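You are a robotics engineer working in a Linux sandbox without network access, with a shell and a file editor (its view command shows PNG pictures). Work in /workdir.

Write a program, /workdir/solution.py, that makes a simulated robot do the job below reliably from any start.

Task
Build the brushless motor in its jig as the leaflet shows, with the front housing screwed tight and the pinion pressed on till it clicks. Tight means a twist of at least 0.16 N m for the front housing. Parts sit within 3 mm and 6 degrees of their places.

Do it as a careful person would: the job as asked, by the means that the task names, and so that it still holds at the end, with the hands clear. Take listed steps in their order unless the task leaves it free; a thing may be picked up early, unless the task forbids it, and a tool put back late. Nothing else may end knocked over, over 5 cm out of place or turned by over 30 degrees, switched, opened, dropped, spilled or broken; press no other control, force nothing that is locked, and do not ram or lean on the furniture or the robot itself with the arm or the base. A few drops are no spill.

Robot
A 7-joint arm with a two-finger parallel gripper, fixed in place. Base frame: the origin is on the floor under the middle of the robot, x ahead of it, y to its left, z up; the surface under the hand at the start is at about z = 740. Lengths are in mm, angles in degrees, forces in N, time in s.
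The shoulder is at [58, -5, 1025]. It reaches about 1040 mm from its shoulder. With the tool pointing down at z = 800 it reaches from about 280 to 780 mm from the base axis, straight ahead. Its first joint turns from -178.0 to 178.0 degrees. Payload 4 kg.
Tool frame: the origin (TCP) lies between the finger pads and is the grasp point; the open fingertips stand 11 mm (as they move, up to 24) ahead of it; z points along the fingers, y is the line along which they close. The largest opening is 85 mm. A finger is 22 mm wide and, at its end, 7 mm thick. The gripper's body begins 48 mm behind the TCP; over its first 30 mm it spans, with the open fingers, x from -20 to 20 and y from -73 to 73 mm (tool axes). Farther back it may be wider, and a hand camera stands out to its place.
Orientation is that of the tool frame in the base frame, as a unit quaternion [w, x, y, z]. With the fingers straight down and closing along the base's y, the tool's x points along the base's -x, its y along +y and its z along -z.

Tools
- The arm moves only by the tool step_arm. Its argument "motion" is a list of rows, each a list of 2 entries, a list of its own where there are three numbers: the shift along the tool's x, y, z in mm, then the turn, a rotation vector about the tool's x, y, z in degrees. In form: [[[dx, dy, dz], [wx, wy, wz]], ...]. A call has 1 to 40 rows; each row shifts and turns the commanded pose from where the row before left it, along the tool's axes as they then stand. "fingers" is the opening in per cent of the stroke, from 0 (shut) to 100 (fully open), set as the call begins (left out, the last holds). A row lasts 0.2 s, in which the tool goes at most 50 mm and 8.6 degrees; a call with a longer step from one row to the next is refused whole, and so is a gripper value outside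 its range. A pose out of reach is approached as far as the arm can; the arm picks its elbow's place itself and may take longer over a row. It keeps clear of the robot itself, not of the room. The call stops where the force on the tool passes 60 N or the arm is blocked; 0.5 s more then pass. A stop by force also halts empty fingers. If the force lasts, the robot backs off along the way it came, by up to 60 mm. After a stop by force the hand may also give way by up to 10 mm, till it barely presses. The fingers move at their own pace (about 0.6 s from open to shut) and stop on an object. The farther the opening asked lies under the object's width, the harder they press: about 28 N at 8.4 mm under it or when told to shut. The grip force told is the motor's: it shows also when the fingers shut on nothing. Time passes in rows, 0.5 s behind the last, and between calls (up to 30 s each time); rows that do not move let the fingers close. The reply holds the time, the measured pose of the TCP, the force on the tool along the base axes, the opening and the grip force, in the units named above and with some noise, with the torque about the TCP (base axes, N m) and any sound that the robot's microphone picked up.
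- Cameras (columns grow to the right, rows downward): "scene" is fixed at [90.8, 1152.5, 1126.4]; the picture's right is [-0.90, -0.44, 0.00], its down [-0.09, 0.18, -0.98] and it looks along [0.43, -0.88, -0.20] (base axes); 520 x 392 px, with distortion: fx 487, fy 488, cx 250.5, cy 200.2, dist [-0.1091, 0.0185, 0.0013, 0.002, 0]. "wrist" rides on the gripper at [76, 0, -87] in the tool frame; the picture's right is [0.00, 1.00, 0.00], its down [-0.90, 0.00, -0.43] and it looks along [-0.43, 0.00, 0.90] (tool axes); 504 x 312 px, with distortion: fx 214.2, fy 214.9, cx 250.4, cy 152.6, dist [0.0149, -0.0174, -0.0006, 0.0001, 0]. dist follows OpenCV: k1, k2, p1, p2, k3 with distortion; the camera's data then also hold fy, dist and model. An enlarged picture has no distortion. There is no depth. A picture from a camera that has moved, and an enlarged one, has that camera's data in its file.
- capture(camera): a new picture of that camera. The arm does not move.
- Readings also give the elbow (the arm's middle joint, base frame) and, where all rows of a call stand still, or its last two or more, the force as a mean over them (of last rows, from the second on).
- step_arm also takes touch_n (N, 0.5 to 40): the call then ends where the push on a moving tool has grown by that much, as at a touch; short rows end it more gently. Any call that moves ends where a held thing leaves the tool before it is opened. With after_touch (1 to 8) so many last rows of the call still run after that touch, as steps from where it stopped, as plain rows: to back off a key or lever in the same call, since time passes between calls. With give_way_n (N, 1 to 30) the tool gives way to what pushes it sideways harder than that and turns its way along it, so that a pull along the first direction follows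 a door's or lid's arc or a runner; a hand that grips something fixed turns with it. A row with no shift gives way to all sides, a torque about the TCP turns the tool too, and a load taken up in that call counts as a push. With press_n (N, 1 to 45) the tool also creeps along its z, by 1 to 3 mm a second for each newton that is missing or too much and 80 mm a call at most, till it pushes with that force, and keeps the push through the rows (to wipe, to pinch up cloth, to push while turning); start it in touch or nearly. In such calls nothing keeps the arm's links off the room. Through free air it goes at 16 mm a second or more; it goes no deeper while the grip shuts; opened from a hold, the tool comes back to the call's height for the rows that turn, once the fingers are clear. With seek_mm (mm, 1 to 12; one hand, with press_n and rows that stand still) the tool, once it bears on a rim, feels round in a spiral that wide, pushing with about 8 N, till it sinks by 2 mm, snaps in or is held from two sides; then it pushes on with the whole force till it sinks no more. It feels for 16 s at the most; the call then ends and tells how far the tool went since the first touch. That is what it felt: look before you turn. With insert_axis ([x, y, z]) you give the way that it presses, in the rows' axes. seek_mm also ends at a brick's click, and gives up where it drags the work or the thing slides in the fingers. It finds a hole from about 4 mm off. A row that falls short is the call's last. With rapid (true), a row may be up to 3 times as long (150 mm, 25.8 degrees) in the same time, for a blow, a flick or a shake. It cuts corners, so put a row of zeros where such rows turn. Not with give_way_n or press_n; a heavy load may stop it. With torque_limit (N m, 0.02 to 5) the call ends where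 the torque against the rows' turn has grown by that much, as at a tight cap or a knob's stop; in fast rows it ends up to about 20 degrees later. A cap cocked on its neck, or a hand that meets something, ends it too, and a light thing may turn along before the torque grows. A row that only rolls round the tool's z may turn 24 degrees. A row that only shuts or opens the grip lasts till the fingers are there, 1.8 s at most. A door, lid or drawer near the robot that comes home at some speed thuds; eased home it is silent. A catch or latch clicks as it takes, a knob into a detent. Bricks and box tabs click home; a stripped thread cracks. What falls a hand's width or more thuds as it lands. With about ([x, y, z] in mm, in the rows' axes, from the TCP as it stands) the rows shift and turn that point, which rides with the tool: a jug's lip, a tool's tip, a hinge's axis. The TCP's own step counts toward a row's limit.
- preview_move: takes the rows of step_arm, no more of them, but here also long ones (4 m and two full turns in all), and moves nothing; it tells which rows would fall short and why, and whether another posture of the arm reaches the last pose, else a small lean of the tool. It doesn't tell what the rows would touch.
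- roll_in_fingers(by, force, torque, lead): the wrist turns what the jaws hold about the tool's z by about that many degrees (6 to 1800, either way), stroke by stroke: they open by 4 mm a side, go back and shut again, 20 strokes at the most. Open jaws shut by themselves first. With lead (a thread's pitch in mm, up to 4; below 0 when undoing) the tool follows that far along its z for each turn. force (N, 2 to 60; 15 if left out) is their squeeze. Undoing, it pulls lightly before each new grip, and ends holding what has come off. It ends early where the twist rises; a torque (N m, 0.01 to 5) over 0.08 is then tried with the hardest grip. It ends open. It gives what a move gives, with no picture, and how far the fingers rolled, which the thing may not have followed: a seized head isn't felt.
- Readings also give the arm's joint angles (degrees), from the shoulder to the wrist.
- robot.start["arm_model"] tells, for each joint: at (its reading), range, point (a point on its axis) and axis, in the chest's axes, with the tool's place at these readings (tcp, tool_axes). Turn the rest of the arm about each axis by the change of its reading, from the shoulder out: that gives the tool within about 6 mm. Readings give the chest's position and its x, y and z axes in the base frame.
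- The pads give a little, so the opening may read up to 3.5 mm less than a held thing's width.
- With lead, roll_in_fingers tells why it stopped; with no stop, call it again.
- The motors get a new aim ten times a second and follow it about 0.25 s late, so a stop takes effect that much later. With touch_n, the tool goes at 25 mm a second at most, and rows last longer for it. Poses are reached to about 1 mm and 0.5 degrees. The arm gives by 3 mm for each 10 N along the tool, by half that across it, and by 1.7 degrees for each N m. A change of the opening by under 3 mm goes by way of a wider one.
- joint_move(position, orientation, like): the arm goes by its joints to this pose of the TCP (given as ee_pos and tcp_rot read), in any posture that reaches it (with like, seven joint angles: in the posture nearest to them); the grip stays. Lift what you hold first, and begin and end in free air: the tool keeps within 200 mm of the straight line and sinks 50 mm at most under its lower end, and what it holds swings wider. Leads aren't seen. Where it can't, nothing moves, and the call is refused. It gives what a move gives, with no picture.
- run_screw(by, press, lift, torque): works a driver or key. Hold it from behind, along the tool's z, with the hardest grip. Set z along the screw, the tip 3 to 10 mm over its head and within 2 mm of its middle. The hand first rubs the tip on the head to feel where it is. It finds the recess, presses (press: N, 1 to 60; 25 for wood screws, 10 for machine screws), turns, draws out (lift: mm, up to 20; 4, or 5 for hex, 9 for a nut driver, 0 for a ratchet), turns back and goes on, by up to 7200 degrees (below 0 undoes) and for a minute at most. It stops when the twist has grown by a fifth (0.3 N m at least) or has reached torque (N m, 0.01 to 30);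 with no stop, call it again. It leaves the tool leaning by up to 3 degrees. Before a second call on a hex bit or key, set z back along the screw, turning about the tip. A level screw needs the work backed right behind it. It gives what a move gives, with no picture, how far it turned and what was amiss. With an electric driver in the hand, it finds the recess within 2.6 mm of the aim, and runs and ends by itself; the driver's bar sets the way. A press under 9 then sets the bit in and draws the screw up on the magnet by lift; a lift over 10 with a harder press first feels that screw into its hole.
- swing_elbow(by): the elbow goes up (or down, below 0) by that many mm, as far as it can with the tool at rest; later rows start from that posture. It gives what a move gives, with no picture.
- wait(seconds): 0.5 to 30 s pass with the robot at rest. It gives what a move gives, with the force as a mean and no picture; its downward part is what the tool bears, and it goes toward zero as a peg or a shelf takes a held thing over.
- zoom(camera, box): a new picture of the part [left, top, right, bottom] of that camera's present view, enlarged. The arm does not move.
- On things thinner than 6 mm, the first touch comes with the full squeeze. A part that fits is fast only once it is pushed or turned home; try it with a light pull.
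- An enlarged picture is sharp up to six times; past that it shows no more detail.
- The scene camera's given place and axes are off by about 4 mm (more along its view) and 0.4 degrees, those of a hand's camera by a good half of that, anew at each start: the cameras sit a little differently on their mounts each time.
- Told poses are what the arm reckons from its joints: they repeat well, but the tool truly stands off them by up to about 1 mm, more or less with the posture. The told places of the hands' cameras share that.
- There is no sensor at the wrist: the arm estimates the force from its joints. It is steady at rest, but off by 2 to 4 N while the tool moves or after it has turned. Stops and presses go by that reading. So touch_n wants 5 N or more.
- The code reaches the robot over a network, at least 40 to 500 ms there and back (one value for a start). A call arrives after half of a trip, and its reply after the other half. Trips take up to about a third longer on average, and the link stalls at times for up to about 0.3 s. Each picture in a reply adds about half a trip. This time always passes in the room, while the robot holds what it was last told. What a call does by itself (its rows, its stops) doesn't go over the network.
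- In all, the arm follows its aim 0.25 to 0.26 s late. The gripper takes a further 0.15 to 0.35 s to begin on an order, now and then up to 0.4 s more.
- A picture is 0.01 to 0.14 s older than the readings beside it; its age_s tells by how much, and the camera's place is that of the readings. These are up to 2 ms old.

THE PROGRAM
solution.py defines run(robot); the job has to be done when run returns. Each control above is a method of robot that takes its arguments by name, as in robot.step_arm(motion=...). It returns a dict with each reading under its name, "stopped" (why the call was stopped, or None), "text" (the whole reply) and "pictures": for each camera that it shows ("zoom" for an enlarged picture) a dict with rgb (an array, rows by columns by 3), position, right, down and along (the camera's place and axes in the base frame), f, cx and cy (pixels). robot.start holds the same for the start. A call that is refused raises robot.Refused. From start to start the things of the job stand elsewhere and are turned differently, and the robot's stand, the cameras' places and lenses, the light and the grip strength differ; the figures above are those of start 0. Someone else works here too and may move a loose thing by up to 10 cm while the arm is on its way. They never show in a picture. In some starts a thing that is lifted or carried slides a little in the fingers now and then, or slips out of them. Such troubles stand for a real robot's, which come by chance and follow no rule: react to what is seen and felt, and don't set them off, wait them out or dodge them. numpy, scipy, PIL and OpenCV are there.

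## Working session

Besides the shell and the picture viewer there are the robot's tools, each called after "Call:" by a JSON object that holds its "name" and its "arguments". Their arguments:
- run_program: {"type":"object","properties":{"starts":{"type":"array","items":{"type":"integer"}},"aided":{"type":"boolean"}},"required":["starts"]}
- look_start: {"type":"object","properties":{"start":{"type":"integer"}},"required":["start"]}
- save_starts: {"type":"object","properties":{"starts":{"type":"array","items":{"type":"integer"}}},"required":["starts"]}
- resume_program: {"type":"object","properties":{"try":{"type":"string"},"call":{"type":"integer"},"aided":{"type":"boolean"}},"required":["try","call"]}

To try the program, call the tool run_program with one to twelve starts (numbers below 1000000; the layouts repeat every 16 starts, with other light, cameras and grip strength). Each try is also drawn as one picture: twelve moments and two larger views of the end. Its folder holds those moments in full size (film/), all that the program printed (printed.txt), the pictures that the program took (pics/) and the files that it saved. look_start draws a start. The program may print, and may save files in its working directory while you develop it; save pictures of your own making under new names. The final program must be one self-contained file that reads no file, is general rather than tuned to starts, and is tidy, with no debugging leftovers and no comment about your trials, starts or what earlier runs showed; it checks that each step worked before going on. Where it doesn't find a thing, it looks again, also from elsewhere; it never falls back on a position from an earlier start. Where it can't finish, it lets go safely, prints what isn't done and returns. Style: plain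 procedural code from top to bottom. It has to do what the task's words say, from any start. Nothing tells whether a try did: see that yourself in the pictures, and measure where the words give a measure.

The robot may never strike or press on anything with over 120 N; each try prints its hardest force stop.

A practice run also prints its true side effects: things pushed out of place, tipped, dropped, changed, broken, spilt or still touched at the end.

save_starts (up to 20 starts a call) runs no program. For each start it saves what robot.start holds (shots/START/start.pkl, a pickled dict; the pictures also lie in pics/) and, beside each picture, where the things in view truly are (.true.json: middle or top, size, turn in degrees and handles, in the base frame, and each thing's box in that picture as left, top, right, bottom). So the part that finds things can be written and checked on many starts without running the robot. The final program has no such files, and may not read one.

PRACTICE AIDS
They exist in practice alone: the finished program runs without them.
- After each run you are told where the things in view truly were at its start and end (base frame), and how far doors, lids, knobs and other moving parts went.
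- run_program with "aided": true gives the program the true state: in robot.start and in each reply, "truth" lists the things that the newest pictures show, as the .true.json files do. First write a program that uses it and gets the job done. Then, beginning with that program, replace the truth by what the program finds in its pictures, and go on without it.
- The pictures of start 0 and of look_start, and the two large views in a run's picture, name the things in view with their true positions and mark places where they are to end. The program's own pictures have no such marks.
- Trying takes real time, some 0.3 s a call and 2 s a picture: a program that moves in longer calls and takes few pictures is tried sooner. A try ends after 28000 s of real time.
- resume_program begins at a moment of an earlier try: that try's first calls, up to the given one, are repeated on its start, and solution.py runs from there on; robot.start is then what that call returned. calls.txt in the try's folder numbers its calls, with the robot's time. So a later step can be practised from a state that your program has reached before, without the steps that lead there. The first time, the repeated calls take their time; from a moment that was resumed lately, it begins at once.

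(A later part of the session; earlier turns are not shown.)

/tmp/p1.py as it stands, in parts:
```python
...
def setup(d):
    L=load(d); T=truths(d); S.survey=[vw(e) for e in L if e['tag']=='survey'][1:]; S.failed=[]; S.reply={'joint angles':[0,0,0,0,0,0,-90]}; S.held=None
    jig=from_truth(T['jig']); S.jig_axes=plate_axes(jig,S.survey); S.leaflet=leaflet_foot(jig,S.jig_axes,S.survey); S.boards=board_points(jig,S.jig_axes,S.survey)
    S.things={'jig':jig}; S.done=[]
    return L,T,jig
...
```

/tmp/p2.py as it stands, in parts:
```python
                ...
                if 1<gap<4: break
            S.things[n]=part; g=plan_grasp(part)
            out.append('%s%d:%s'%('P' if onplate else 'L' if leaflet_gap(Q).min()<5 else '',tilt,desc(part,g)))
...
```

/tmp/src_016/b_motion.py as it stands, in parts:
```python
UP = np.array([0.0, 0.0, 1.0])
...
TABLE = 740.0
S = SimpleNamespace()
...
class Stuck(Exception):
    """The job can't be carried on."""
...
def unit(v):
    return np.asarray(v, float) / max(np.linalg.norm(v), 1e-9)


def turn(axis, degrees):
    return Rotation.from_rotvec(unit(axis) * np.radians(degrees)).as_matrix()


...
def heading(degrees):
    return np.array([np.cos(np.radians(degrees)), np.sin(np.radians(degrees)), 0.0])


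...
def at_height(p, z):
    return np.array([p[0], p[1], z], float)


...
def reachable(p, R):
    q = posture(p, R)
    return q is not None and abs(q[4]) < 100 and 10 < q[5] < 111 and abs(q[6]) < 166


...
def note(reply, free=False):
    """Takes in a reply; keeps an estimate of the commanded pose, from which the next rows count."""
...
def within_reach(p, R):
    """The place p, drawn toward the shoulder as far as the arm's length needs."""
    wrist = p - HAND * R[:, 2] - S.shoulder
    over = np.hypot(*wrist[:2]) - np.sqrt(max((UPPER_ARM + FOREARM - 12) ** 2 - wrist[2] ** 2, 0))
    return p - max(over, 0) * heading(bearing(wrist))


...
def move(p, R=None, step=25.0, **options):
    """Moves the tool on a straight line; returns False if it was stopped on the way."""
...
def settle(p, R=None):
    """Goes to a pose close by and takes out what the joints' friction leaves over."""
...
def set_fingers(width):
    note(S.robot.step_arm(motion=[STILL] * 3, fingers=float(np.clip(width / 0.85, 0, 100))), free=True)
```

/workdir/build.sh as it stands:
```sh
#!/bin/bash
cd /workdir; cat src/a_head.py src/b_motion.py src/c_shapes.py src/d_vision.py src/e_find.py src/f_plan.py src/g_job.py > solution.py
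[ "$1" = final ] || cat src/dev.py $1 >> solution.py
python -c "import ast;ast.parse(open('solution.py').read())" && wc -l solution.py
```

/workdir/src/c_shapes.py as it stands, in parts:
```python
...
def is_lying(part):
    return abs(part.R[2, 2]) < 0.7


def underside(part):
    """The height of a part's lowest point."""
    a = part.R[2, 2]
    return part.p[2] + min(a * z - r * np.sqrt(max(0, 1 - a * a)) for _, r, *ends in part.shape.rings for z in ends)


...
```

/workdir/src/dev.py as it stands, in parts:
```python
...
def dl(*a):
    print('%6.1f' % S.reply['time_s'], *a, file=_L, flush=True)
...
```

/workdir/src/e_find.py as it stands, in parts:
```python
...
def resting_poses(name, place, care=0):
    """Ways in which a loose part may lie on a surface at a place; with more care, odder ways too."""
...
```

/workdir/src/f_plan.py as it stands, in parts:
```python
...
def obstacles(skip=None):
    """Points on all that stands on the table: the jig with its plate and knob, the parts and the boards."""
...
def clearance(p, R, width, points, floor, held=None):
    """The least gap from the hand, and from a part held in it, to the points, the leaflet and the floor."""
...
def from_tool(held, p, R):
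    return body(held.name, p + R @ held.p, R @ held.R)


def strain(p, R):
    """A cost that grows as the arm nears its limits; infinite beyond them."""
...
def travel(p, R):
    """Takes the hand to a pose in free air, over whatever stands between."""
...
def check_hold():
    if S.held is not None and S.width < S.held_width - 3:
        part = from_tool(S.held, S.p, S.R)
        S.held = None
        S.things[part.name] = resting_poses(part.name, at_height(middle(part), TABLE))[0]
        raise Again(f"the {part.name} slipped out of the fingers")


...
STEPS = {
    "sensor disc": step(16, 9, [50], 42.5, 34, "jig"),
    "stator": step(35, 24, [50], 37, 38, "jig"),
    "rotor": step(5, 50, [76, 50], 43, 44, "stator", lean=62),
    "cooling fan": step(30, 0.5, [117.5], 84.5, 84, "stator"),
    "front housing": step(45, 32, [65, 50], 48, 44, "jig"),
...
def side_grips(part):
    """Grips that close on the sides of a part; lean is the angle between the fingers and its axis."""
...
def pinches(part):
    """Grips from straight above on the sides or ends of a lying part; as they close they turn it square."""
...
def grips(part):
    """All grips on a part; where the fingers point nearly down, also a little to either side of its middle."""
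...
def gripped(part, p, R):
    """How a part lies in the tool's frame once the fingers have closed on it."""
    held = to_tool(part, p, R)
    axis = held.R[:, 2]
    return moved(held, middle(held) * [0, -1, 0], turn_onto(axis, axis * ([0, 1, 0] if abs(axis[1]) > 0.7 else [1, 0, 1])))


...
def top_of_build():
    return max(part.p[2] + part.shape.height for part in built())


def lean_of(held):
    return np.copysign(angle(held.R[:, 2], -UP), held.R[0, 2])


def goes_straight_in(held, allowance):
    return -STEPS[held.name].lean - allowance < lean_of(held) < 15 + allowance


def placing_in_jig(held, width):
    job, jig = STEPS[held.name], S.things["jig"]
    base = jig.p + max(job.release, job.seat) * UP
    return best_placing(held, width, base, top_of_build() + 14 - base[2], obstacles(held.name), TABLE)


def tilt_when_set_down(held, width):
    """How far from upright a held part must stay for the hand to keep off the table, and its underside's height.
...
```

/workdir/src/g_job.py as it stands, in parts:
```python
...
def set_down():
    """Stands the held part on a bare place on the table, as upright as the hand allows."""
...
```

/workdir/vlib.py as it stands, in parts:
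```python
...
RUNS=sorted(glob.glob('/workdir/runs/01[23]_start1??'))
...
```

```bash
cd /workdir && cat > /tmp/p4.py <<'E'
__name__='x'
exec(open('/tmp/p1.py').read())
d=[r for r in RUNS if r.endswith('107')][0]
L,T,jig=setup(d); rng=np.random.default_rng(0)
for trial in range(12):
    place=jig.p+S.jig_axes@[rng.uniform(-120,-70),rng.uniform(-130,130),0]
    P=[p for p in resting_poses('pinion',place,1) if is_lying(p)]; part=P[rng.integers(len(P))]; S.things['pinion']=part
    seen={}
    for g in grips(part):
        h=gripped(part,g.p,g.R); k=(round(lean_of(h)),g.width)
        if k not in seen and strain(g.p,g.R)<np.inf: seen[k]=tilt_when_set_down(h,g.width)[0]
    print(place.round(),seen)
E
OMP_NUM_THREADS=1 python /tmp/p4.py | cut -c1-420
```

```text
[556. -38. 740.] {(-90, 20): 90, (-105, 20): 90, (54, 20): 0, (62, 20): 4, (75, 20): 16, (90, 20): 90, (105, 20): 90, (90, 16): 90, (-90, 16): 90}
[527. 104. 740.] {(-30, 20): 0, (-38, 20): 0, (-46, 20): 0, (-54, 20): 8, (-62, 20): 16, (-75, 20): 90, (-90, 20): 90, (-105, 20): 90, (-118, 20): 90, (-126, 20): 90, (-134, 20): 90, (-142, 20): 102, (30, 20): 0, (38, 20): 0, (46, 20): 0, (54, 20): 0, (62, 20): 4, (75, 20): 16, (90, 20): 90, (105, 20): 90, (118, 20): 90, (126, 20): 90, (134, 20): 90, (142, 20): 90, (-90, 16): 90, (90, 16): 90}
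[571.  49. 740.] {(-30, 20): 0, (-38, 20): 0, (-46, 20): 0, (-54, 20): 8, (-62, 20): 16, (-75, 20): 90, (-90, 20): 90, (-105, 20): 90, (-118, 20): 90, (-126, 20): 90, (-134, 20): 90, (-142, 20): 102, (30, 20): 0, (38, 20): 0, (46, 20): 0, (54, 20): 0, (62, 20): 4, (75, 20): 16, (90, 20): 90, (105, 20): 90, (118, 20): 90, (126, 20): 90, (134, 20): 90, (142, 20): 90, (-90, 16): 90, (90, 16): 90}
[554. 135. 740.] {(-62, 20): 16, (-75, 20): 90, (-90, 20): 90, (-105, 20): 90, (-118, 20): 90, (-126, 20): 90, (62, 20): 4, (75, 20): 16, (90, 20): 90, (105, 20): 90, (118, 20): 90, (126, 20): 90, (-90, 16): 90, (90, 16): 90}
[ 563. -108.  740.] {(-38, 20): 0, (-46, 20): 0, (-54, 20): 8, (-62, 20): 16, (-75, 20): 90, (-90, 20): 90, (-105, 20): 90, (-118, 20): 90, (-126, 20): 90, (-134, 20): 90, (-142, 20): 102, (38, 20): 0, (46, 20): 0, (54, 20): 0, (62, 20): 4, (75, 20): 16, (90, 20): 90, (105, 20): 90, (118, 20): 90, (126, 20): 90, (134, 20): 90, (142, 20): 90, (90, 16): 90, (-90, 16): 90}
[528.  82. 740.] {(-75, 20): 90, (-90, 20): 90, (-105, 20): 90, (-118, 20): 90, (-126, 20): 90, (-134, 20): 90, (75, 20): 16, (90, 20): 90, (105, 20): 90, (-90, 16): 90, (90, 16): 90}
[536. 116. 740.] {(-30, 20): 0, (-38, 20): 0, (-46, 20): 0, (-54, 20): 8, (-62, 20): 16, (-75, 20): 90, (-90, 20): 90, (-105, 20): 90, (-118, 20): 90, (-126, 20): 90, (-134, 20): 90, (-142, 20): 102, (30, 20): 0, (38, 20): 0, (46, 20): 0, (54, 20): 0, (62, 20): 4, (75, 20): 16, (90, 20): 90, (105, 20): 90, (118, 20): 90, (126, 20): 90, (134, 20): 90, (142, 20): 90, (-90, 16): 90, (90, 16): 90}
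[540.   2. 740.] {(-30, 20): 0, (-38, 20): 0, (-46, 20): 0, (-54, 20): 8, (-62, 20): 16, (-75, 20): 90, (-90, 20): 90, (-105, 20): 90, (-118, 20): 90, (-126, 20): 90, (-134, 20): 90, (-142, 20): 102, (30, 20): 0, (38, 20): 0, (46, 20): 0, (54, 20): 0, (62, 20): 4, (75, 20): 16, (90, 20): 90, (105, 20): 90, (118, 20): 90, (126, 20): 90, (134, 20): 90, (142, 20): 90, (-90, 16): 90, (90, 16): 90}
[525. -76. 740.] {(-30, 20): 0, (-38, 20): 0, (-46, 20): 0, (-54, 20): 8, (-62, 20): 16, (-75, 20): 90, (-90, 20): 90, (-105, 20): 90, (-118, 20): 90, (-126, 20): 90, (-134, 20): 90, (-142, 20): 102, (30, 20): 0, (38, 20): 0, (46, 20): 0, (54, 20): 0, (62, 20): 4, (75, 20): 16, (90, 20): 90, (105, 20): 90, (118, 20): 90, (126, 20): 90, (134, 20): 90, (142, 20): 90, (-90, 16): 90, (90, 16): 90}
[558.  52. 740.] {(-62, 20): 16, (-75, 20): 90, (-90, 20): 90, (-105, 20): 90, (-118, 20): 90, (-126, 20): 90, (-134, 20): 90, (62, 20): 4, (75, 20): 16, (90, 20): 90, (105, 20): 90, (118, 20): 90, (126, 20): 90, (134, 20): 90, (90, 16): 90, (-90, 16): 90}
[547. 151. 740.] {(-75, 20): 90, (-90, 20): 90, (-105, 20): 90, (-118, 20): 90, (-126, 20): 90, (90, 16): 90, (-90, 16): 90, (90, 20): 90}
[560.  61. 740.] {(-30, 20): 0, (-38, 20): 0, (-46, 20): 0, (-54, 20): 8, (-62, 20): 16, (-75, 20): 90, (-90, 20): 90, (-105, 20): 90, (-118, 20): 90, (-126, 20): 90, (-134, 20): 90, (-142, 20): 102, (30, 20): 0, (38, 20): 0, (46, 20): 0, (54, 20): 0, (62, 20): 4, (75, 20): 16, (90, 20): 90, (105, 20): 90, (118, 20): 90, (126, 20): 90, (134, 20): 90, (142, 20): 90, (-90, 16): 90, (90, 16): 90}
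```

```bash
cd /workdir && sed -e "s/S.things\[n\]=part; g=plan_grasp(part)/S.things[n]=part\n            if not (d.endswith('107') and n=='pinion' and trial==0): continue\n            seen={}\n            for g in grips(part):\n                h=gripped(part,g.p,g.R); kk=(round(lean_of(h)),g.width)\n                if kk not in seen and strain(g.p,g.R)<np.inf: seen[kk]=(tilt_when_set_down(h,g.width)[0],middle(h).round(1).tolist())\n            print(middle(part),part.R[:,2],seen); sys.exit()/" /tmp/p2.py | grep -v "print(d\[-3" > /tmp/p5.py; OMP_NUM_THREADS=1 python /tmp/p5.py 1
```

```text
[625.75850233 106.55896887 750.        ] [7.07106781e-01 7.07106781e-01 1.11022302e-16] {(-62, 20): (16, [7.5, 0.0, 23.7]), (-75, 20): (90, [7.2, 0.0, 19.6]), (-90, 20): (90, [5.5, 0.0, 15.1]), (-105, 20): (90, [2.9, 0.0, 16.9]), (-118, 20): (90, [2.6, 0.0, 18.3]), (-126, 20): (90, [2.4, 0.0, 19.2]), (62, 20): (4, [-7.5, 0.0, 23.7]), (75, 20): (16, [-7.2, 0.0, 19.6]), (90, 20): (90, [-5.5, 0.0, 15.1]), (105, 20): (90, [-2.9, 0.0, 16.9]), (118, 20): (90, [-2.6, 0.0, 18.3]), (126, 20): (90, [-2.4, 0.0, 19.2]), (90, 16): (90, [-0.0, 0.0, 15.2]), (-90, 16): (90, [-0.0, 0.0, 15.2])}
```

```bash
cd /workdir && cat > /tmp/ed.py <<'E'
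def sub(path, old, new, count=1):
    s=open(path).read(); assert old in s, (path, old[:60]); open(path,'w').write(s.replace(old,new,count))
def between(path, a, b, new):
    s=open(path).read(); i=s.index(a); j=s.index(b,i) if b else len(s); open(path,'w').write(s[:i]+new+s[j:])
E
python - <<'E'
exec(open('/tmp/ed.py').read())
between('src/f_plan.py','    for grip in itertools.chain(side_grips','def gripped','''    return [SimpleNamespace(p=grip.p + aside * at_height(grip.R[:, 0], 0), R=grip.R, width=grip.width,
                            cost=grip.cost + 4 * abs(aside))
            for grip in (*side_grips(part), *pinches(part)) for aside in ((0, -6, 6) if grip.R[2, 2] < -0.95 else (0,))]


''')
E
cat > src/stress.py <<'E'


# ======== development only: drops each part on purpose to try the recovery
_rng = np.random.default_rng()
_dropped = {}
_TILT = 0
class _Skip(Exception): pass
_aim, _install = aim_over_jig, install
def aim_over_jig():
    name = S.held.name
    cost, p, R = placing_in_jig(S.held, S.width)
    if cost == np.inf or not goes_straight_in(S.held, 8):
        return None
    if name in _dropped:
        if getattr(S, 'aborted', False):
            set_down(); raise _Skip()
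        return _aim()
    _dropped[name] = 1
    goal = within_reach(p + (top_of_build() + 14 - (p + R @ S.held.p)[2]) * UP, R)
    over = _rng.random() < 0.22
    t = 1 if over else _rng.uniform(0.15, 1)
    start = S.aim_p.copy()
    q = start + t * (goal - start) + at_height(_rng.normal(0, 1.0, 3), 0)
    way = unit(goal - start) * (not over)
    q = q - 25 * way
    points = obstacles(name)
    Q = R if t > 0.5 else S.aim_R
    if _TILT and not over:
        Q2 = turn(heading(_rng.uniform(0, 360)), _rng.uniform(0.5, 1) * _TILT) @ Q
        Q = Q2 if reachable(q + 20 * UP, Q2) else Q
    while not over and min(clearance(q + d * way, Q, S.width, points, TABLE + 12, S.held) for d in (0, 25, 50)) < 8:
        q = q + 5 * UP
    travel(within_reach(q, Q), Q)
    if over:
        settle(q - 8 * UP)
    note(S.robot.step_arm(motion=[[(S.aim_R.T @ way * 16).tolist(), [0, 0, 0]]] * 3, fingers=float(min(100, (S.width + 8) / 0.85))))
    dl('DROP', name, 't %.2f' % t, 'height %.0f' % (underside(from_tool(S.held, S.p, S.R)) - TABLE))
    move(within_reach(S.p + 50 * UP, S.R), step=10)
    set_fingers(0)
    check_hold()
def install(name):
    try:
        return _install(name)
    except Stuck as e:
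        print('STUCK', e); dl('STUCK', e)
    S.aborted = True
    for other in list(STEPS)[list(STEPS).index(name) + 1:]:
        try:
            if S.held is not None: set_down()
            _install(other)
        except _Skip:
            print('recovered', other)
        except (Stuck, Again) as e:
            print('STUCK', e); dl('STUCK', e)
    raise Stuck('aborted')
E
./build.sh src/stress.py; (OMP_NUM_THREADS=1 python /tmp/p2.py 0 > /tmp/o0 2>&1 &) ; OMP_NUM_THREADS=1 python /tmp/p2.py 1 > /tmp/o1; sleep 10; grep -h "NONE\|Error" /tmp/o0 /tmp/o1
```

```text
1698 solution.py
100 nion 90:-90/0 w16 o26 c265 T90 | 90:89/0 w16 o26 c268 T90 | L180:142/38 w20 o16 c288 T90 | 90:-90/0 w20 o16 c300 T90 | P0:NONE 35s
104 otor 90:-89/0 w5 o16 c236 T90 | 90:90/0 w5 o16 c238 T90 | 90:75/15 w5 o8 c260 T90 | 90:-62/28 w5 o16 c58 | P90:NONE 6s
101 otor 90:-90/0 w5 o16 c237 T90 | 90:89/0 w5 o16 c244 T90 | L90:-54/36 w5 o16 c42 | 90:-89/0 w19 o16 c237 T90 | P90:NONE 4s
107 ator L0:15/15 w35 o16 c12 | L90:NONE | 0:0/0 w35 o16 c0 | 0:0/0 w35 o16 c0 | P90:-90/0 w44 o16 c273 T90 9s
107  fan 90:90/0 w30 o16 c156 T36 | 90:62/28 w30 o16 c143 T8 | L90:NONE | 90:53/36 w30 o26 c130 T0 | P90:90/0 w30 o16 c164 T68 4s
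```

```bash
cd /workdir && ./build.sh src/stress.py && tail -5 solution.py
```

```text
1698 solution.py
        except _Skip:
            print('recovered', other)
        except (Stuck, Again) as e:
            print('STUCK', e); dl('STUCK', e)
    raise Stuck('aborted')
```

Call:
{"name": "run_program", "arguments": {"starts": [0,1,2,3,4,5,6,7,8,9,10,11], "aided": true}}

```text
start 0: the simulator could not run this start; take another

start 1: the simulator could not run this start; take another

start 2: the simulator could not run this start; take another

start 3: the simulator could not run this start; take another

start 4: the program ran to its end; ended at 1189 s after 641 calls; force stops 0; side effects: none; picture: runs/017_start4/film.png
truly, at the start (base frame, mm): sensor disc middle [700.0, 244.0, 748.0], turned 40.0 degrees; stator middle [686.0, 464.0, 770.0], turned -103.0 degrees; rotor middle [453.0, 360.0, 777.0], turned 95.0 degrees; cooling fan middle [547.0, -53.0, 761.0], turned -87.0 degrees; heat sink middle [347.0, 376.0, 753.0], turned 59.0 degrees; front housing middle [637.0, 43.0, 776.0], turned -106.0 degrees; brass pinion middle [632.0, -56.0, 756.0], turned -87.0 degrees; motor jig middle [595.0, 220.0, 765.0], turned -90.0 degrees; stator board middle [612.0, 437.0, 744.0], turned -88.0 degrees
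truly, at the end (base frame, mm): heat sink middle [595.0, 220.0, 790.0], turned 30.0 degrees; front housing middle [595.0, 220.0, 812.0], turned -27.0 degrees; brass pinion middle [595.0, 220.0, 852.0], turned -133.0 degrees; motor jig middle [595.0, 220.0, 765.0], turned -90.0 degrees; rotor board middle [594.0, -10.0, 751.0], turned -87.0 degrees; stator board middle [612.0, 437.0, 744.0], turned -88.0 degrees; motor leaflet middle [858.0, 237.0, 873.0], turned -89.0 degrees
the sensor disc slipped out of the fingers; looking again
the sensor disc is in place
the stator slipped out of the fingers; looking again
the stator is held fast; looking again
the stator is in place
the rotor slipped out of the fingers; looking again
the rotor is in place
the cooling fan slipped out of the fingers; looking again
the cooling fan is in place
the front housing slipped out of the fingers; looking again
the front housing is in place
the heat sink slipped out of the fingers; looking again
the heat sink is in place
the pinion slipped out of the fingers; looking again
the pinion is in place

start 5: the simulator could not run this start; take another

start 6: the simulator could not run this start; take another

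start 7: the program ran to its end; ended at 2091 s after 1276 calls; force stops 0; side effects: mot jig was pushed out of place; picture: runs/017_start7/film.png
truly, at the start (base frame, mm): sensor disc middle [440.0, 309.0, 748.0], turned 70.0 degrees; stator middle [426.0, 217.0, 762.0], turned -1.0 degrees; rotor middle [493.0, -239.0, 785.0], turned 44.0 degrees; cooling fan middle [524.0, -189.0, 761.0], turned -89.0 degrees; heat sink middle [698.0, 8.0, 753.0], turned 86.0 degrees; front housing middle [635.0, -86.0, 776.0], turned -177.0 degrees; brass pinion middle [609.0, -196.0, 756.0], turned -89.0 degrees; rotor board middle [574.0, -149.0, 751.0], turned -89.0 degrees; motor jig middle [595.0, 70.0, 765.0], turned -90.0 degrees
truly, at the end (base frame, mm): heat sink middle [627.0, -92.0, 797.0], turned -101.0 degrees; front housing middle [628.0, -92.0, 819.0], turned -73.0 degrees; brass pinion middle [582.0, -295.0, 748.0], turned -15.0 degrees; rotor board middle [574.0, -145.0, 751.0], turned -89.0 degrees; motor jig middle [627.0, -92.0, 772.0], turned 75.0 degrees; motor leaflet middle [859.0, 7.0, 873.0], turned -91.0 degrees
the sensor disc slipped out of the fingers; looking again
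the sensor disc is in place
the stator slipped out of the fingers; looking again
the stator is in place
the rotor slipped out of the fingers; looking again
the rotor is in place
the cooling fan slipped out of the fingers; looking again
the cooling fan is in place
the front housing slipped out of the fingers; looking again
the front housing is in place
the heat sink slipped out of the fingers; looking again
the heat sink is no longer where it was; looking again
the heat sink is no longer where it was; looking again
the heat sink slipped out of the fingers; looking again
the hand was stopped on its way; looking again
STUCK the heat sink is nowhere to be seen
the pinion slipped out of the fingers; looking again
recovered pinion
aborted. Not done: heat sink, pinion

start 8: the simulator could not run this start; take another

start 9: the simulator could not run this start; take another

start 10: the simulator could not run this start; take another

start 11: the simulator could not run this start; take another
```

```bash
cd /workdir; ls -d runs/017*; for d in runs/017*; do echo $d $(ls $d | tr '\n' ' '); done; uptime; free -g | head -2; df -h /workdir | tail -1; du -sh runs; grep -n "DROP" runs/017_start7/dev.txt
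```

```text
runs/017_start0
runs/017_start1
runs/017_start10
runs/017_start11
runs/017_start2
runs/017_start3
runs/017_start4
runs/017_start5
runs/017_start6
runs/017_start7
runs/017_start8
runs/017_start9
runs/017_start0 dev.txt pics printed.txt solution.py
runs/017_start1 dev.txt pics printed.txt solution.py
runs/017_start10 dev.txt pics printed.txt solution.py
runs/017_start11 dev.txt pics printed.txt solution.py
runs/017_start2 dev.txt pics printed.txt solution.py
runs/017_start3 dev.txt pics printed.txt solution.py
runs/017_start4 calls.txt dev.txt film film.png log.pkl pics printed.txt solution.py
runs/017_start5 dev.txt pics printed.txt solution.py
runs/017_start6 dev.txt pics printed.txt solution.py
runs/017_start7 calls.txt dev.txt film film.png log.pkl pics printed.txt solution.py
runs/017_start8 dev.txt pics printed.txt solution.py
runs/017_start9 dev.txt pics printed.txt solution.py
 09:30:07 up  4:58,  0 users,  load average: 0.10, 0.19, 2.50
               total        used        free      shared  buff/cache   available
Mem:               3           0           3           0           0           3
/dev/vda        252G  5.0G   77G   7% /
2.1G	runs
36:  92.5 DROP sensor disc t 0.58 height 50
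87: 203.2 DROP stator t 0.61 height 52
157: 345.3 DROP rotor t 0.49 height 66
231: 569.4 DROP cooling fan t 0.59 height 101
276: 668.2 DROP front housing t 0.44 height 87
387:1019.5 DROP heat sink t 1.00 height 123
727:1919.6 DROP pinion t 0.29 height 76
```

```bash
cd /workdir && awk '/DROP heat sink/{f=1} f' runs/017_start7/dev.txt | grep -v "zoom" | cut -c1-290 | head -60
```

```text
1019.5 DROP heat sink t 1.00 height 123
1021.2    #603 step_arm {'fingers': 0.0} [595.2, 69.6, 946.8] F [0.1, 0.9, -1.4] Mz -0.15 w 0.0 27.2 q [7, 36, 0, 75, 0, 70, 30]
1023.0 insert RAISED Again('the heat sink slipped out of the fingers')
1025.5 check_jig  -> None  
1029.1 inspect heat sink -> <heat sink [595.7, 67.1, 799.2] tilt 19.2 b89 s 0.00 err[0.7, -2.9, 9.2] t0 y99> (18.9s) 
1029.1 plan_grasp <heat sink [595.7, 67.1, 799.2] tilt 19.2 b89 s 0.00 err[0.7, -2.9, 9.2] t0 y99> -> <grip w 58 slant 19 roll 44 open 74 cost 8>  
1029.1    #611 step_arm {'fingers': 87.05882352941177} [589.0, 61.8, 948.4] F [-0.4, -0.7, -1.0] Mz 0.04 w 74.5 0.1 q [7, 35, 0, 76, 0, 69, 46]
1054.6 find_again <heat sink [595.7, 67.1, 799.2] tilt 19.2 b89 s 0.00 err[0.7, -2.9, 9.2] t0 y99> -> <heat sink [595.0, 68.4, 799.2] tilt 19.2 b89 s 0.37 err[0.0, -1.6, 9.2] t0 y99>  
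1055.7 pick RAISED Again('the heat sink is no longer where it was')
1060.2 check_jig  -> None  
1063.7 inspect heat sink -> <heat sink [594.9, 66.8, 805.6] tilt 31.2 b80 s 0.45 err[-0.1, -3.2, 15.6] t0 y99> (19.7s) 
1063.7 plan_grasp <heat sink [594.9, 66.8, 805.6] tilt 31.2 b80 s 0.45 err[-0.1, -3.2, 15.6] t0 y99> -> <grip w 58 slant 31 roll 16 open 84 cost 17> (1.7s) 
1063.7    #623 step_arm {'fingers': 98.82352941176471} [589.3, 59.6, 949.3] F [-0.6, 0.3, -2.8] Mz -0.13 w 84.5 0.0 q [6, 35, 0, 76, 0, 69, 46]
1089.8 find_again <heat sink [594.9, 66.8, 805.6] tilt 31.2 b80 s 0.45 err[-0.1, -3.2, 15.6] t0 y99> -> <heat sink [594.9, 71.6, 805.6] tilt 31.2 b80 s 0.17 err[-0.1, 1.6, 15.6] t0 y99>  
1090.9 pick RAISED Again('the heat sink is no longer where it was')
1096.7 check_jig  -> None  
1100.4 inspect heat sink -> <heat sink [595.5, 68.1, 793.9] tilt 10.3 b87 s 0.60 err[0.5, -1.9, 3.9] t0 y99> (11.6s) 
1100.4 plan_grasp <heat sink [595.5, 68.1, 793.9] tilt 10.3 b87 s 0.60 err[0.5, -1.9, 3.9] t0 y99> -> <grip w 58 slant 25 roll 65 open 74 cost 18> (4.2s) 
1100.4    #636 step_arm {'fingers': 87.05882352941177} [588.3, 58.8, 948.8] F [1.2, -0.7, -2.2] Mz -0.1 w 74.5 0.0 q [6, 34, 0, 77, 0, 69, 46]
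1122.5 find_again <heat sink [595.5, 68.1, 793.9] tilt 10.3 b87 s 0.60 err[0.5, -1.9, 3.9] t0 y99> -> <heat sink [595.1, 68.3, 793.9] tilt 10.3 b87 s 0.45 err[0.1, -1.7, 3.9] t0 y99>  
1127.0    #646 step_arm {'touch_n': 7} [594.5, 75.1, 815.5] F [-0.4, -1.2, 0.5] Mz 0.11 w 74.5 0.0 q [21, 49, 0, 81, 28, 60, 65]
1130.0 find_again <heat sink [595.1, 68.3, 793.9] tilt 10.3 b87 s 0.45 err[0.1, -1.7, 3.9] t0 y99> -> <heat sink [594.8, 68.3, 793.9] tilt 10.2 b87 s 0.40 err[-0.2, -1.7, 3.9] t0 y99>  
1131.2    #649 step_arm {'fingers': 0.0} [594.4, 75.0, 815.5] F [-0.2, -0.7, 0.8] Mz 0.07 w 58.1 34.1 q [21, 49, 0, 81, 28, 60, 65]
1133.3    #650 step_arm {'touch_n': 8} [594.3, 75.6, 830.8] F [-3.4, -0.9, 0.8] Mz 0.04 w 45.1 33.2 q [21, 47, 0, 82, 29, 60, 65] stopped in row 12: the force on the tool changed by as much as was asked; the commanded pose now lies on the row's line, as far along as the tool got
1136.3 pick RAISED Again('the heat sink slipped out of the fingers')
1155.9    #658 joint_move {'position': [626.035667346167, -65.50006899874698, 1040.0]} [627.2, -65.6, 1064.3] F [0.9, -0.5, -2.3] Mz 0.16 w 0.0 27.2 q [-5, 36, 4, 52, -2, 91, -89] heard: thud stopped: the held thing left the tool; the commanded pose is now the measured one
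1157.6 find_jig RAISED Again('the hand was stopped on its way')
1157.6 check_jig RAISED Again('the hand was stopped on its way')
1168.7 find_jig 11.41 -> [626.9, -97.5, 740.0]  
1171.8 check_jig  -> None  
1178.0 inspect heat sink -> None (3.3s) 
1185.0 candidates heat sink -> []  
1191.3 candidates heat sink -> []  
1224.6 candidates heat sink -> [] (1.7s) 
1247.7 candidates heat sink -> []  
1257.6 inspect heat sink -> <heat sink [627.5, -98.7, 797.6] tilt 0.0 b103 s 0.65 err[0.5, -0.7, 0.6] t1 y-96> (8.5s) 
1257.6 plan_grasp <heat sink [627.5, -98.7, 797.6] tilt 0.0 b103 s 0.65 err[0.5, -0.7, 0.6] t1 y-96> -> <grip w 58 slant 0 roll -90 open 74 cost 10> (3.5s) 
1257.6    #742 step_arm {'fingers': 87.05882352941177} [628.9, -87.6, 949.0] F [-0.5, -0.1, -0.5] Mz 0.06 w 74.5 0.0 q [-9, 40, 0, 66, 0, 74, -91]
1273.2 find_again <heat sink [627.5, -98.7, 797.6] tilt 0.0 b103 s 0.65 err[0.5, -0.7, 0.6] t1 y-96> -> <heat sink [627.3, -98.9, 797.5] tilt 0.0 b103 s 0.69 err[0.3, -0.9, 0.5] t1 y-96>  
1277.7    #750 step_arm {'touch_n': 7} [627.5, -99.1, 817.4] F [0.7, 0.8, -0.3] Mz 0.18 w 74.5 0.0 q [-10, 49, 1, 75, -1, 56, -89]
1280.2 find_again <heat sink [627.3, -98.9, 797.5] tilt 0.0 b103 s 0.69 err[0.3, -0.9, 0.5] t1 y-96> -> <heat sink [627.3, -98.8, 797.5] tilt 0.0 b97 s 0.67 err[0.3, -0.8, 0.5] t1 y-96>  
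1284.4    #757 step_arm {'fingers': 0.0} [627.7, -99.4, 817.8] F [1.4, 0.2, 1.1] Mz 0.13 w 58.1 33.9 q [-10, 49, 1, 75, -1, 56, -89]
1286.3    #758 step_arm {'touch_n': 8} [628.1, -98.9, 897.8] F [-2.9, -1.5, 0.6] Mz -0.24 w 58.1 33.4 q [-9, 43, 2, 70, -2, 67, -89]
1295.0    #759 step_arm {'touch_n': 8} [627.8, -99.0, 900.0] F [2.6, -0.6, -2.7] Mz -0.05 w 58.1 33.7 q [-9, 43, 2, 70, -2, 67, -89]
1295.8 pick  -> None  held <heat sink [-0.5, 0.0, 20.3] tilt 179.7 b-180 s 0.00> world <heat sink [627.9, -98.4, 879.7] tilt 0.1 b5 s 0.00 err[-0.1, -0.4, 0.7] t1 y-96>
1298.7 see_hold <> -> True  held <heat sink [0.0, -0.0, 20.6] tilt 179.4 b178 s 0.00> world <heat sink [634.7, -53.6, 884.2] tilt 0.4 b69 s 0.00 err[0.7, -0.6, 0.2] t1 y-96>
1298.7 find_again <front housing [627.6, -97.5, 812.3] tilt 0.1 b51 s 0.76 err[0.6, -0.5, -6.7] t1 y-74> -> <front housing [627.5, -96.2, 812.4] tilt 0.1 b51 s 0.38 err[0.5, 0.8, -6.6] t1 y-74>  
1298.7 aim_over_jig  -> [627.5, -96.0, 740.0]  
1303.8    #768 step_arm {'touch_n': 7} [627.7, -96.9, 878.9] F [-0.3, -1.6, 2.7] Mz -0.03 w 58.1 34.5 q [-9, 44, 2, 72, -3, 64, -88]
1306.6 lower_to 103 -> True  
1309.0    #772 step_arm {'touch_n': 7} [627.9, -97.0, 867.6] F [-0.9, -3.4, 0.9] Mz 0.05 w 58.1 33.8 q [-9, 45, 3, 73, -2, 63, -88]
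1310.6 lower_to 93 -> True  
1310.6    #773 step_arm {'touch_n': 7} [627.7, -98.2, 817.9] F [-1.0, -4.9, 4.9] Mz 0.14 w 58.1 33.1 q [-9, 49, 2, 76, -2, 56, -88]
1316.9 lower_to 39.50 -> False  
1316.9    #774 step_arm {'touch_n': 7} [627.5, -98.0, 817.8] F [-0.5, -4.9, 2.4] Mz -0.07 w 57.5 34.5 q [-9, 49, 2, 76, -2, 56, -88] stopped in row 3: the force on the tool changed by as much as was asked; the commanded pose now lies on the row's line, as far along as the tool got
1318.4 lower_to 39.50 -> False  
1318.4    #775 step_arm {'touch_n': 7} [627.6, -97.9, 817.8] F [-1.5, -2.1, 1.0] Mz -0.02 w 57.5 33.7 q [-9, 49, 2, 76, -2, 56, -88] stopped in row 3: the force on the tool changed by as much as was asked; the commanded pose now lies on the row's line, as far along as the tool got
1320.0 lower_to 39.50 -> False  
1320.8    #777 step_arm {'fingers': 81.76470588235294} [627.6, -97.7, 817.8] F [-1.5, 0.5, 0.2] Mz -0.07 w 69.7 0.0 q [-9, 49, 2, 76, -2, 56, -89]
1323.8 insert  -> True  
```

```bash
cd /workdir && for d in runs/017*; do echo "$d $(stat -c %y $d/solution.py | cut -c12-19) $(stat -c %y $d/dev.txt | cut -c12-19) $(ls $d/pics | wc -l) $(tail -1 $d/dev.txt | cut -c1-110)"; done; dmesg 2>/dev/null | tail -5; for d in runs/016*; do echo "$d $(stat -c %y $d/solution.py | cut -c12-19) $(stat -c %y $d/dev.txt | cut -c12-19) $(tail -1 $d/dev.txt | cut -c1-10)"; done; nproc
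```

```text
runs/017_start0 08:15:46 08:56:19 124  457.5 plan_grasp <cooling fan [626.8, -149.3, 761.3] tilt 0.0 b-159 s 0.85 err[0.8, -0.3, 0.3] t0 y-100> -> <
runs/017_start1 08:15:48 08:26:00 136  488.4    #297 zoom 65
runs/017_start10 08:16:13 08:25:30 114  442.3    #255 zoom 54
runs/017_start11 08:15:28 08:56:13 128  507.5 look_at_build rotor -> <rotor [645.2, 19.3, 820.3] tilt 0.1 b-86 s 0.73 err[0.2, 0.3, -0.7] t0 y83> (15
runs/017_start2 08:16:11 08:24:38 108  435.1    #211 zoom 51
runs/017_start3 08:15:28 08:56:13 142  521.4 candidates rotor -> [<rotor [510.3, -17.0, 755.1] tilt 86.1 b89 s 0.46 err[2.3, -1.0, 5.1] t90 y0>] (15
runs/017_start4 08:15:47 09:11:27 268 1189.0 mount [ 1.2   0.58  3.4   0.02 -0.02  0.  ]
runs/017_start5 08:16:10 08:26:09 130  401.3 pick  -> None (3.1s) held <rotor [23.1, 0.0, 32.5] tilt 118.1 b-180 s 0.00> world <rotor [474.1, -176.1
runs/017_start6 08:15:28 08:25:42 144  438.6    #280 zoom 69
runs/017_start7 08:15:47 09:28:37 554 2090.7 mount [ 0.21 -0.56 -0.75  0.06 -0.03  0.  ]
runs/017_start8 08:16:11 08:56:18 152  446.2 plan_grasp <rotor [774.7, 191.7, 776.2] tilt 0.0 b-177 s 0.63 err[0.7, 0.7, -0.8] t0 y179> -> <grip w 5
runs/017_start9 08:15:28 08:25:30 142  456.3    #275 zoom 68
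runs/016_start1 06:44:25 06:48:53  181.2 mou
runs/016_start10 06:44:01 06:58:42  550.1 mou
runs/016_start11 06:44:29 07:05:35  810.3 mou
runs/016_start13 06:43:31 07:02:52  720.0 mou
runs/016_start14 06:44:00 07:05:57  908.2 mou
runs/016_start15 06:44:00 07:04:15  799.9 mou
runs/016_start19 06:44:28 07:02:42  694.0 mou
runs/016_start26 06:44:01 07:03:26  775.5 mou
runs/016_start29 06:43:32 07:01:26  656.3 mou
runs/016_start3 06:43:32 07:00:48  655.4 mou
runs/016_start8 06:43:31 06:59:57  599.4 mou
runs/016_start9 06:44:24 07:03:17  693.1 mou
2
```

```bash
cd /workdir && cat > ev.sh <<'E'
#!/bin/bash
# notable events in runs
for d in "$@"; do echo "== $d"; grep -h "DROP\|STUCK\|RAISED\| inspect \|plan_grasp\|-> None *$\|False\|feel_for_hole\|set_down\|push_home\|heard\|left the tool\|passed its limit\|fell short" $d/dev.txt | grep -v " pick  -> None\| screw <\|twist at the wrist\|heard: snap\|check_jig  ->\|insert RAISED\|aim_over_jig  -> None\|insert  -> False" | sed -e 's/plan_grasp <.*> -> /   plan /' -e 's/inspect [a-z ]* -> /insp /' -e 's/ s 0.00//' -e 's/ ([0-9.]*s) *$//' -e 's/{.position.: \[[^]]*\]}//' | grep -v "plan <grip w [0-9]* slant 0 roll [-0-9]* open [0-9]* cost [0-9]>" | cut -c1-${W:-170}; done
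E
./ev.sh runs/017_start{0,1,2,3,5,6,8,9,10,11} | grep -v "tilt 0.0 .* t0 "
```

```text
== runs/017_start0
  78.3    plan <grip w 16 slant 5 roll 16 open 32 cost 11>  
 101.2 DROP sensor disc t 0.39 height 45
 113.4    plan <grip w 16 slant 0 roll -15 open 42 cost 13>
 186.5 DROP stator t 0.63 height 68
 197.6 insp None
 284.3 DROP rotor t 0.42 height 63
 310.2 insp <rotor [641.2, 151.7, 763.5] tilt 59.4 b1 s 0.72 err[0.2, -0.3, 0.5] t60 y95>
 310.2    plan <grip w 19 slant 0 roll 151 open 35 cost 317>  
 349.7 set_down  -> None  
 366.5 insp <rotor [563.8, 55.8, 749.2] tilt 90.0 b-78 s 0.58 err[0.8, -0.2, -0.8] t90 y11>
 366.5    plan <grip w 5 slant 28 roll 134 open 21 cost 42>  
 417.2 lower_to 43 -> False  
 434.7 feel_for_hole  -> None  
== runs/017_start1
  99.3 DROP sensor disc t 0.90 height 69
 111.3 insp None
 133.7    plan <grip w 16 slant 0 roll -120 open 32 cost 15>
 212.5 DROP stator t 0.89 height 64
 223.6 insp None
 251.5 insp <stator [470.4, 238.9, 757.1] tilt 90.0 b6 s 0.68 err[0.4, -0.1, -0.9] t90 y-83>
 251.5    plan <grip w 44 slant 0 roll -114 open 60 cost 245>  
 270.1    #158 step_arm {'touch_n': 8} [470.3, 239.2, 799.1] F [-1.7, 1.5, 0.4] Mz -0.13 w 0.0 23.5 q [31, 40, 2, 99, -2, 41, -111] stopped in row 6: the held thing left 
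 273.0 pick RAISED Again('the stator slipped out of the fingers')
 292.6 insp <stator [470.4, 250.6, 756.9] tilt 90.0 b6 s 0.68 err[0.4, 0.6, -0.1] t90 y-84>
 292.6    plan <grip w 34 slant 0 roll -41 open 50 cost 247>  
 331.8 set_down  -> None  
 346.1 insp <stator [404.3, 294.4, 756.9] tilt 90.0 b132 s 0.71 err[-0.7, 0.4, -0.1] t90 y-137>
 346.1    plan <grip w 35 slant 36 roll 36 open 51 cost 61>  
 393.5 set_down  -> None  
 401.7 insp <stator [389.3, 311.6, 761.5] tilt 0.0 b-47 s 0.61 err[0.3, -0.4, -0.5] t180 y-166>
 425.2    #253 step_arm {} [389.1, 312.4, 882.4] F [1.7, 1.8, -0.1] Mz -0.09 w 0.0 23.2 q [42, 30, -2, 99, 1, 51, 89] stopped in row 3: the held thing left the tool; the 
 427.4 aim_over_jig RAISED Again('the stator slipped out of the fingers')
 427.4    #254 step_arm {} [389.1, 312.3, 882.2] F [0.9, 1.6, 0.6] Mz 0.12 w 0.0 23.8 q [42, 30, -2, 99, 1, 51, 89] stopped in row 1: the held thing left the tool; the co
 439.4 insp <stator [392.4, 315.1, 761.5] tilt 0.0 b-82 s 0.61 err[0.4, 0.1, -0.5] t180 y-166>
== runs/017_start2
 112.2 DROP sensor disc t 0.35 height 60
 194.9 insp None
 224.5    plan <grip w 35 slant 30 roll -133 open 51 cost 55>  
 276.2 set_down  -> None  
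 315.8 DROP stator t 0.82 height 59
 422.6 DROP rotor t 0.74 height 83
== runs/017_start3
 126.8 DROP sensor disc t 0.62 height 54
 138.8 insp None
 223.3 DROP stator t 0.63 height 53
 235.0 insp None
 257.6 insp <stator [489.0, 125.8, 757.2] tilt 90.0 b24 s 0.67 err[-0.0, 0.8, -0.8] t90 y114>
 257.6    plan <grip w 35 slant 28 roll 5 open 51 cost 72>  
 302.2 set_down  -> None  
 310.6 insp <stator [486.8, 36.5, 761.5] tilt 0.0 b-111 s 0.63 err[0.8, -0.5, -0.5] t180 y-101>
 376.0 insp <rotor [444.3, -139.0, 749.4] tilt 90.0 b-172 s 0.58 err[0.3, 0.0, -0.6] t90 y99>
 376.0    plan <grip w 19 slant 0 roll 27 open 35 cost 237>  
 413.4 set_down  -> None  
 433.6 insp <rotor [415.3, -236.4, 749.2] tilt 90.0 b-118 s 0.59 err[0.3, 0.6, -0.8] t90 y152>
 433.6    plan <grip w 5 slant 28 roll 143 open 21 cost 44>  
 472.7 DROP rotor t 0.59 height 52
 502.5 insp None
== runs/017_start5
  85.1 DROP sensor disc t 0.27 height 43
 100.7 insp None
 172.2 DROP stator t 0.23 height 41
 184.4 insp None
 239.5    plan <grip w 5 slant 5 roll -16 open 21 cost 5>  
 270.4 DROP rotor t 0.89 height 93
 296.8 insp None
 321.2 insp <rotor [705.2, -161.6, 749.6] tilt 90.0 b-15 s 0.58 err[0.2, 0.4, -0.4] t90 y75>
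 321.2    plan <grip w 19 slant 0 roll -1 open 35 cost 240>  
 356.5 set_down  -> None  
 374.4 insp <rotor [474.5, -175.3, 749.4] tilt 90.0 b-108 s 0.61 err[0.5, 0.7, -0.6] t90 y-18>
 374.4    plan <grip w 5 slant 28 roll 140 open 21 cost 43>  
== runs/017_start6
  67.9 insp <sensor disc [695.1, 254.5, 752.8] tilt 18.3 b1 s 0.66 err[0.1, 0.5, -0.2] t19 y177>  
  67.9    plan <grip w 16 slant 13 roll 30 open 32 cost 16>  
  95.3 DROP sensor disc t 0.99 height 69
 183.0 DROP stator t 0.27 height 42
 194.2 insp None
 324.5 DROP rotor t 0.85 height 103
 350.0 insp None
 386.3 insp <rotor [651.4, 65.0, 767.7] tilt 90.0 b-42 s 0.61 err[-0.6, -0.0, -0.3] t90 y47>
 386.3    plan <grip w 5 slant 0 roll 133 open 21 cost 236>  
 434.9 set_down  -> None  
== runs/017_start8
  80.2 pick RAISED Again('the sensor disc is no longer where it was')
  90.6 insp None
 133.9 DROP sensor disc t 0.73 height 62
 143.8 insp None
 166.9 insp <sensor disc [558.2, 143.9, 751.0] tilt 128.2 b39 s 0.74 err[0.2, 0.9, -0.0] t129 y-51>
 166.9    plan <grip w 15 slant 0 roll -68 open 31 cost 166>  
 182.4 pick RAISED Again("the fingers didn't close on the sensor disc")
 198.6 insp <sensor disc [568.0, 151.3, 750.9] tilt 128.2 b39 s 0.73 err[1.0, 0.3, -0.1] t129 y-51>
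 198.6    plan <grip w 34 slant 0 roll -7 open 50 cost 230>  
 218.8 pick RAISED Again("the fingers didn't close on the sensor disc")
 235.3 insp <sensor disc [566.5, 153.3, 751.4] tilt 128.2 b49 s 0.71 err[0.5, 0.3, 0.4] t129 y-40>
 235.3    plan <grip w 34 slant 0 roll 33 open 42 cost 246>  
 275.6 set_down  -> None  
 349.3 DROP stator t 0.24 height 37
 360.3 insp None
 446.2    plan <grip w 5 slant 10 roll -34 open 21 cost 8>  
== runs/017_start9
 112.5 DROP sensor disc t 0.79 height 68
 123.3 insp None
 211.7 DROP stator t 0.45 height 46
 221.8 insp None
 262.1    #154 step_arm {} [487.9, 102.8, 866.6] F [-0.5, 0.0, 1.0] Mz 0.06 w 0.0 29.0 q [13, 30, 0, 103, 0, 47, -90] stopped in row 3: the held thing left the tool; the 
 264.5 aim_over_jig RAISED Again('the stator slipped out of the fingers')
 272.2 insp None
 294.6 insp <stator [445.3, 97.0, 757.4] tilt 90.0 b6 s 0.71 err[0.3, -0.0, -0.6] t90 y-84>
 294.6    plan <grip w 35 slant 15 roll -5 open 51 cost 90>  
 318.1    #188 joint_move  [462.8, 137.3, 831.9] F [-1.2, 0.5, -0.9] Mz 0.32 w 0.0 29.0 q [38, 40, 2, 100, 29, 57, -86] stopped: the held thing left the tool; the command
 321.4 set_down RAISED Again('the stator slipped out of the fingers')
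 331.5 insp None
 360.0 insp <stator [446.9, 107.3, 757.4] tilt 90.0 b-29 s 0.72 err[-0.1, 0.3, -0.6] t90 y61>
 360.0    plan <grip w 35 slant 28 roll -22 open 51 cost 68>  
 406.4 set_down  -> None  
 414.2 insp <stator [438.8, 210.5, 761.6] tilt 0.0 b156 s 0.59 err[-0.2, 0.5, -0.4] t180 y-70>
== runs/017_start10
  80.1 insp <sensor disc [704.4, 349.2, 752.3] tilt 17.7 b10 s 0.60 err[0.4, 0.2, -0.7] t18 y-13>
  80.1    plan <grip w 16 slant 11 roll 17 open 32 cost 51>  
 106.1 DROP sensor disc t 0.49 height 43
 117.6    plan <grip w 16 slant 10 roll 71 open 32 cost 24>
 214.0 DROP stator t 1.00 height 56
 273.5 DROP rotor t 0.44 height 60
 284.9 insp None
 318.7 insp <rotor [703.6, 88.4, 749.3] tilt 90.0 b69 s 0.56 err[-0.4, 0.4, -0.7] t90 y-20>
 318.7    plan <grip w 19 slant 0 roll 33 open 35 cost 251>  
 356.4 set_down  -> None  
 375.5 insp <rotor [478.6, 116.4, 749.2] tilt 90.0 b100 s 0.53 err[-0.4, 0.4, -0.8] t90 y11>
 375.5    plan <grip w 5 slant 28 roll -142 open 21 cost 54>  
== runs/017_start11
 105.1 DROP sensor disc t 0.95 height 66
 117.8 insp None
 140.1 insp <sensor disc [630.8, 63.5, 774.6] tilt 36.1 b112 s 0.65 err[-0.2, -0.5, 0.6] t37 y94>
 140.1    plan <grip w 16 slant 24 roll 36 open 42 cost 39>  
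 211.2 pick RAISED Again('the stator is no longer where it was')
 224.5 insp None
 276.6 DROP stator t 0.94 height 74
 289.5 insp <stator [640.1, 23.8, 804.9] tilt 25.1 b145 err[0.1, -0.2, -1.1] t25 y26>
 289.5    plan <grip w 35 slant 25 roll -97 open 51 cost 7>  
 381.8 DROP rotor t 0.38 height 55
 396.4 insp None
 438.4 insp <rotor [559.9, -144.5, 757.3] tilt 90.0 b114 s 0.62 err[-0.1, -0.5, -0.7] t90 y25>
 438.4    plan <grip w 5 slant 28 roll -125 open 21 cost 43>  
```

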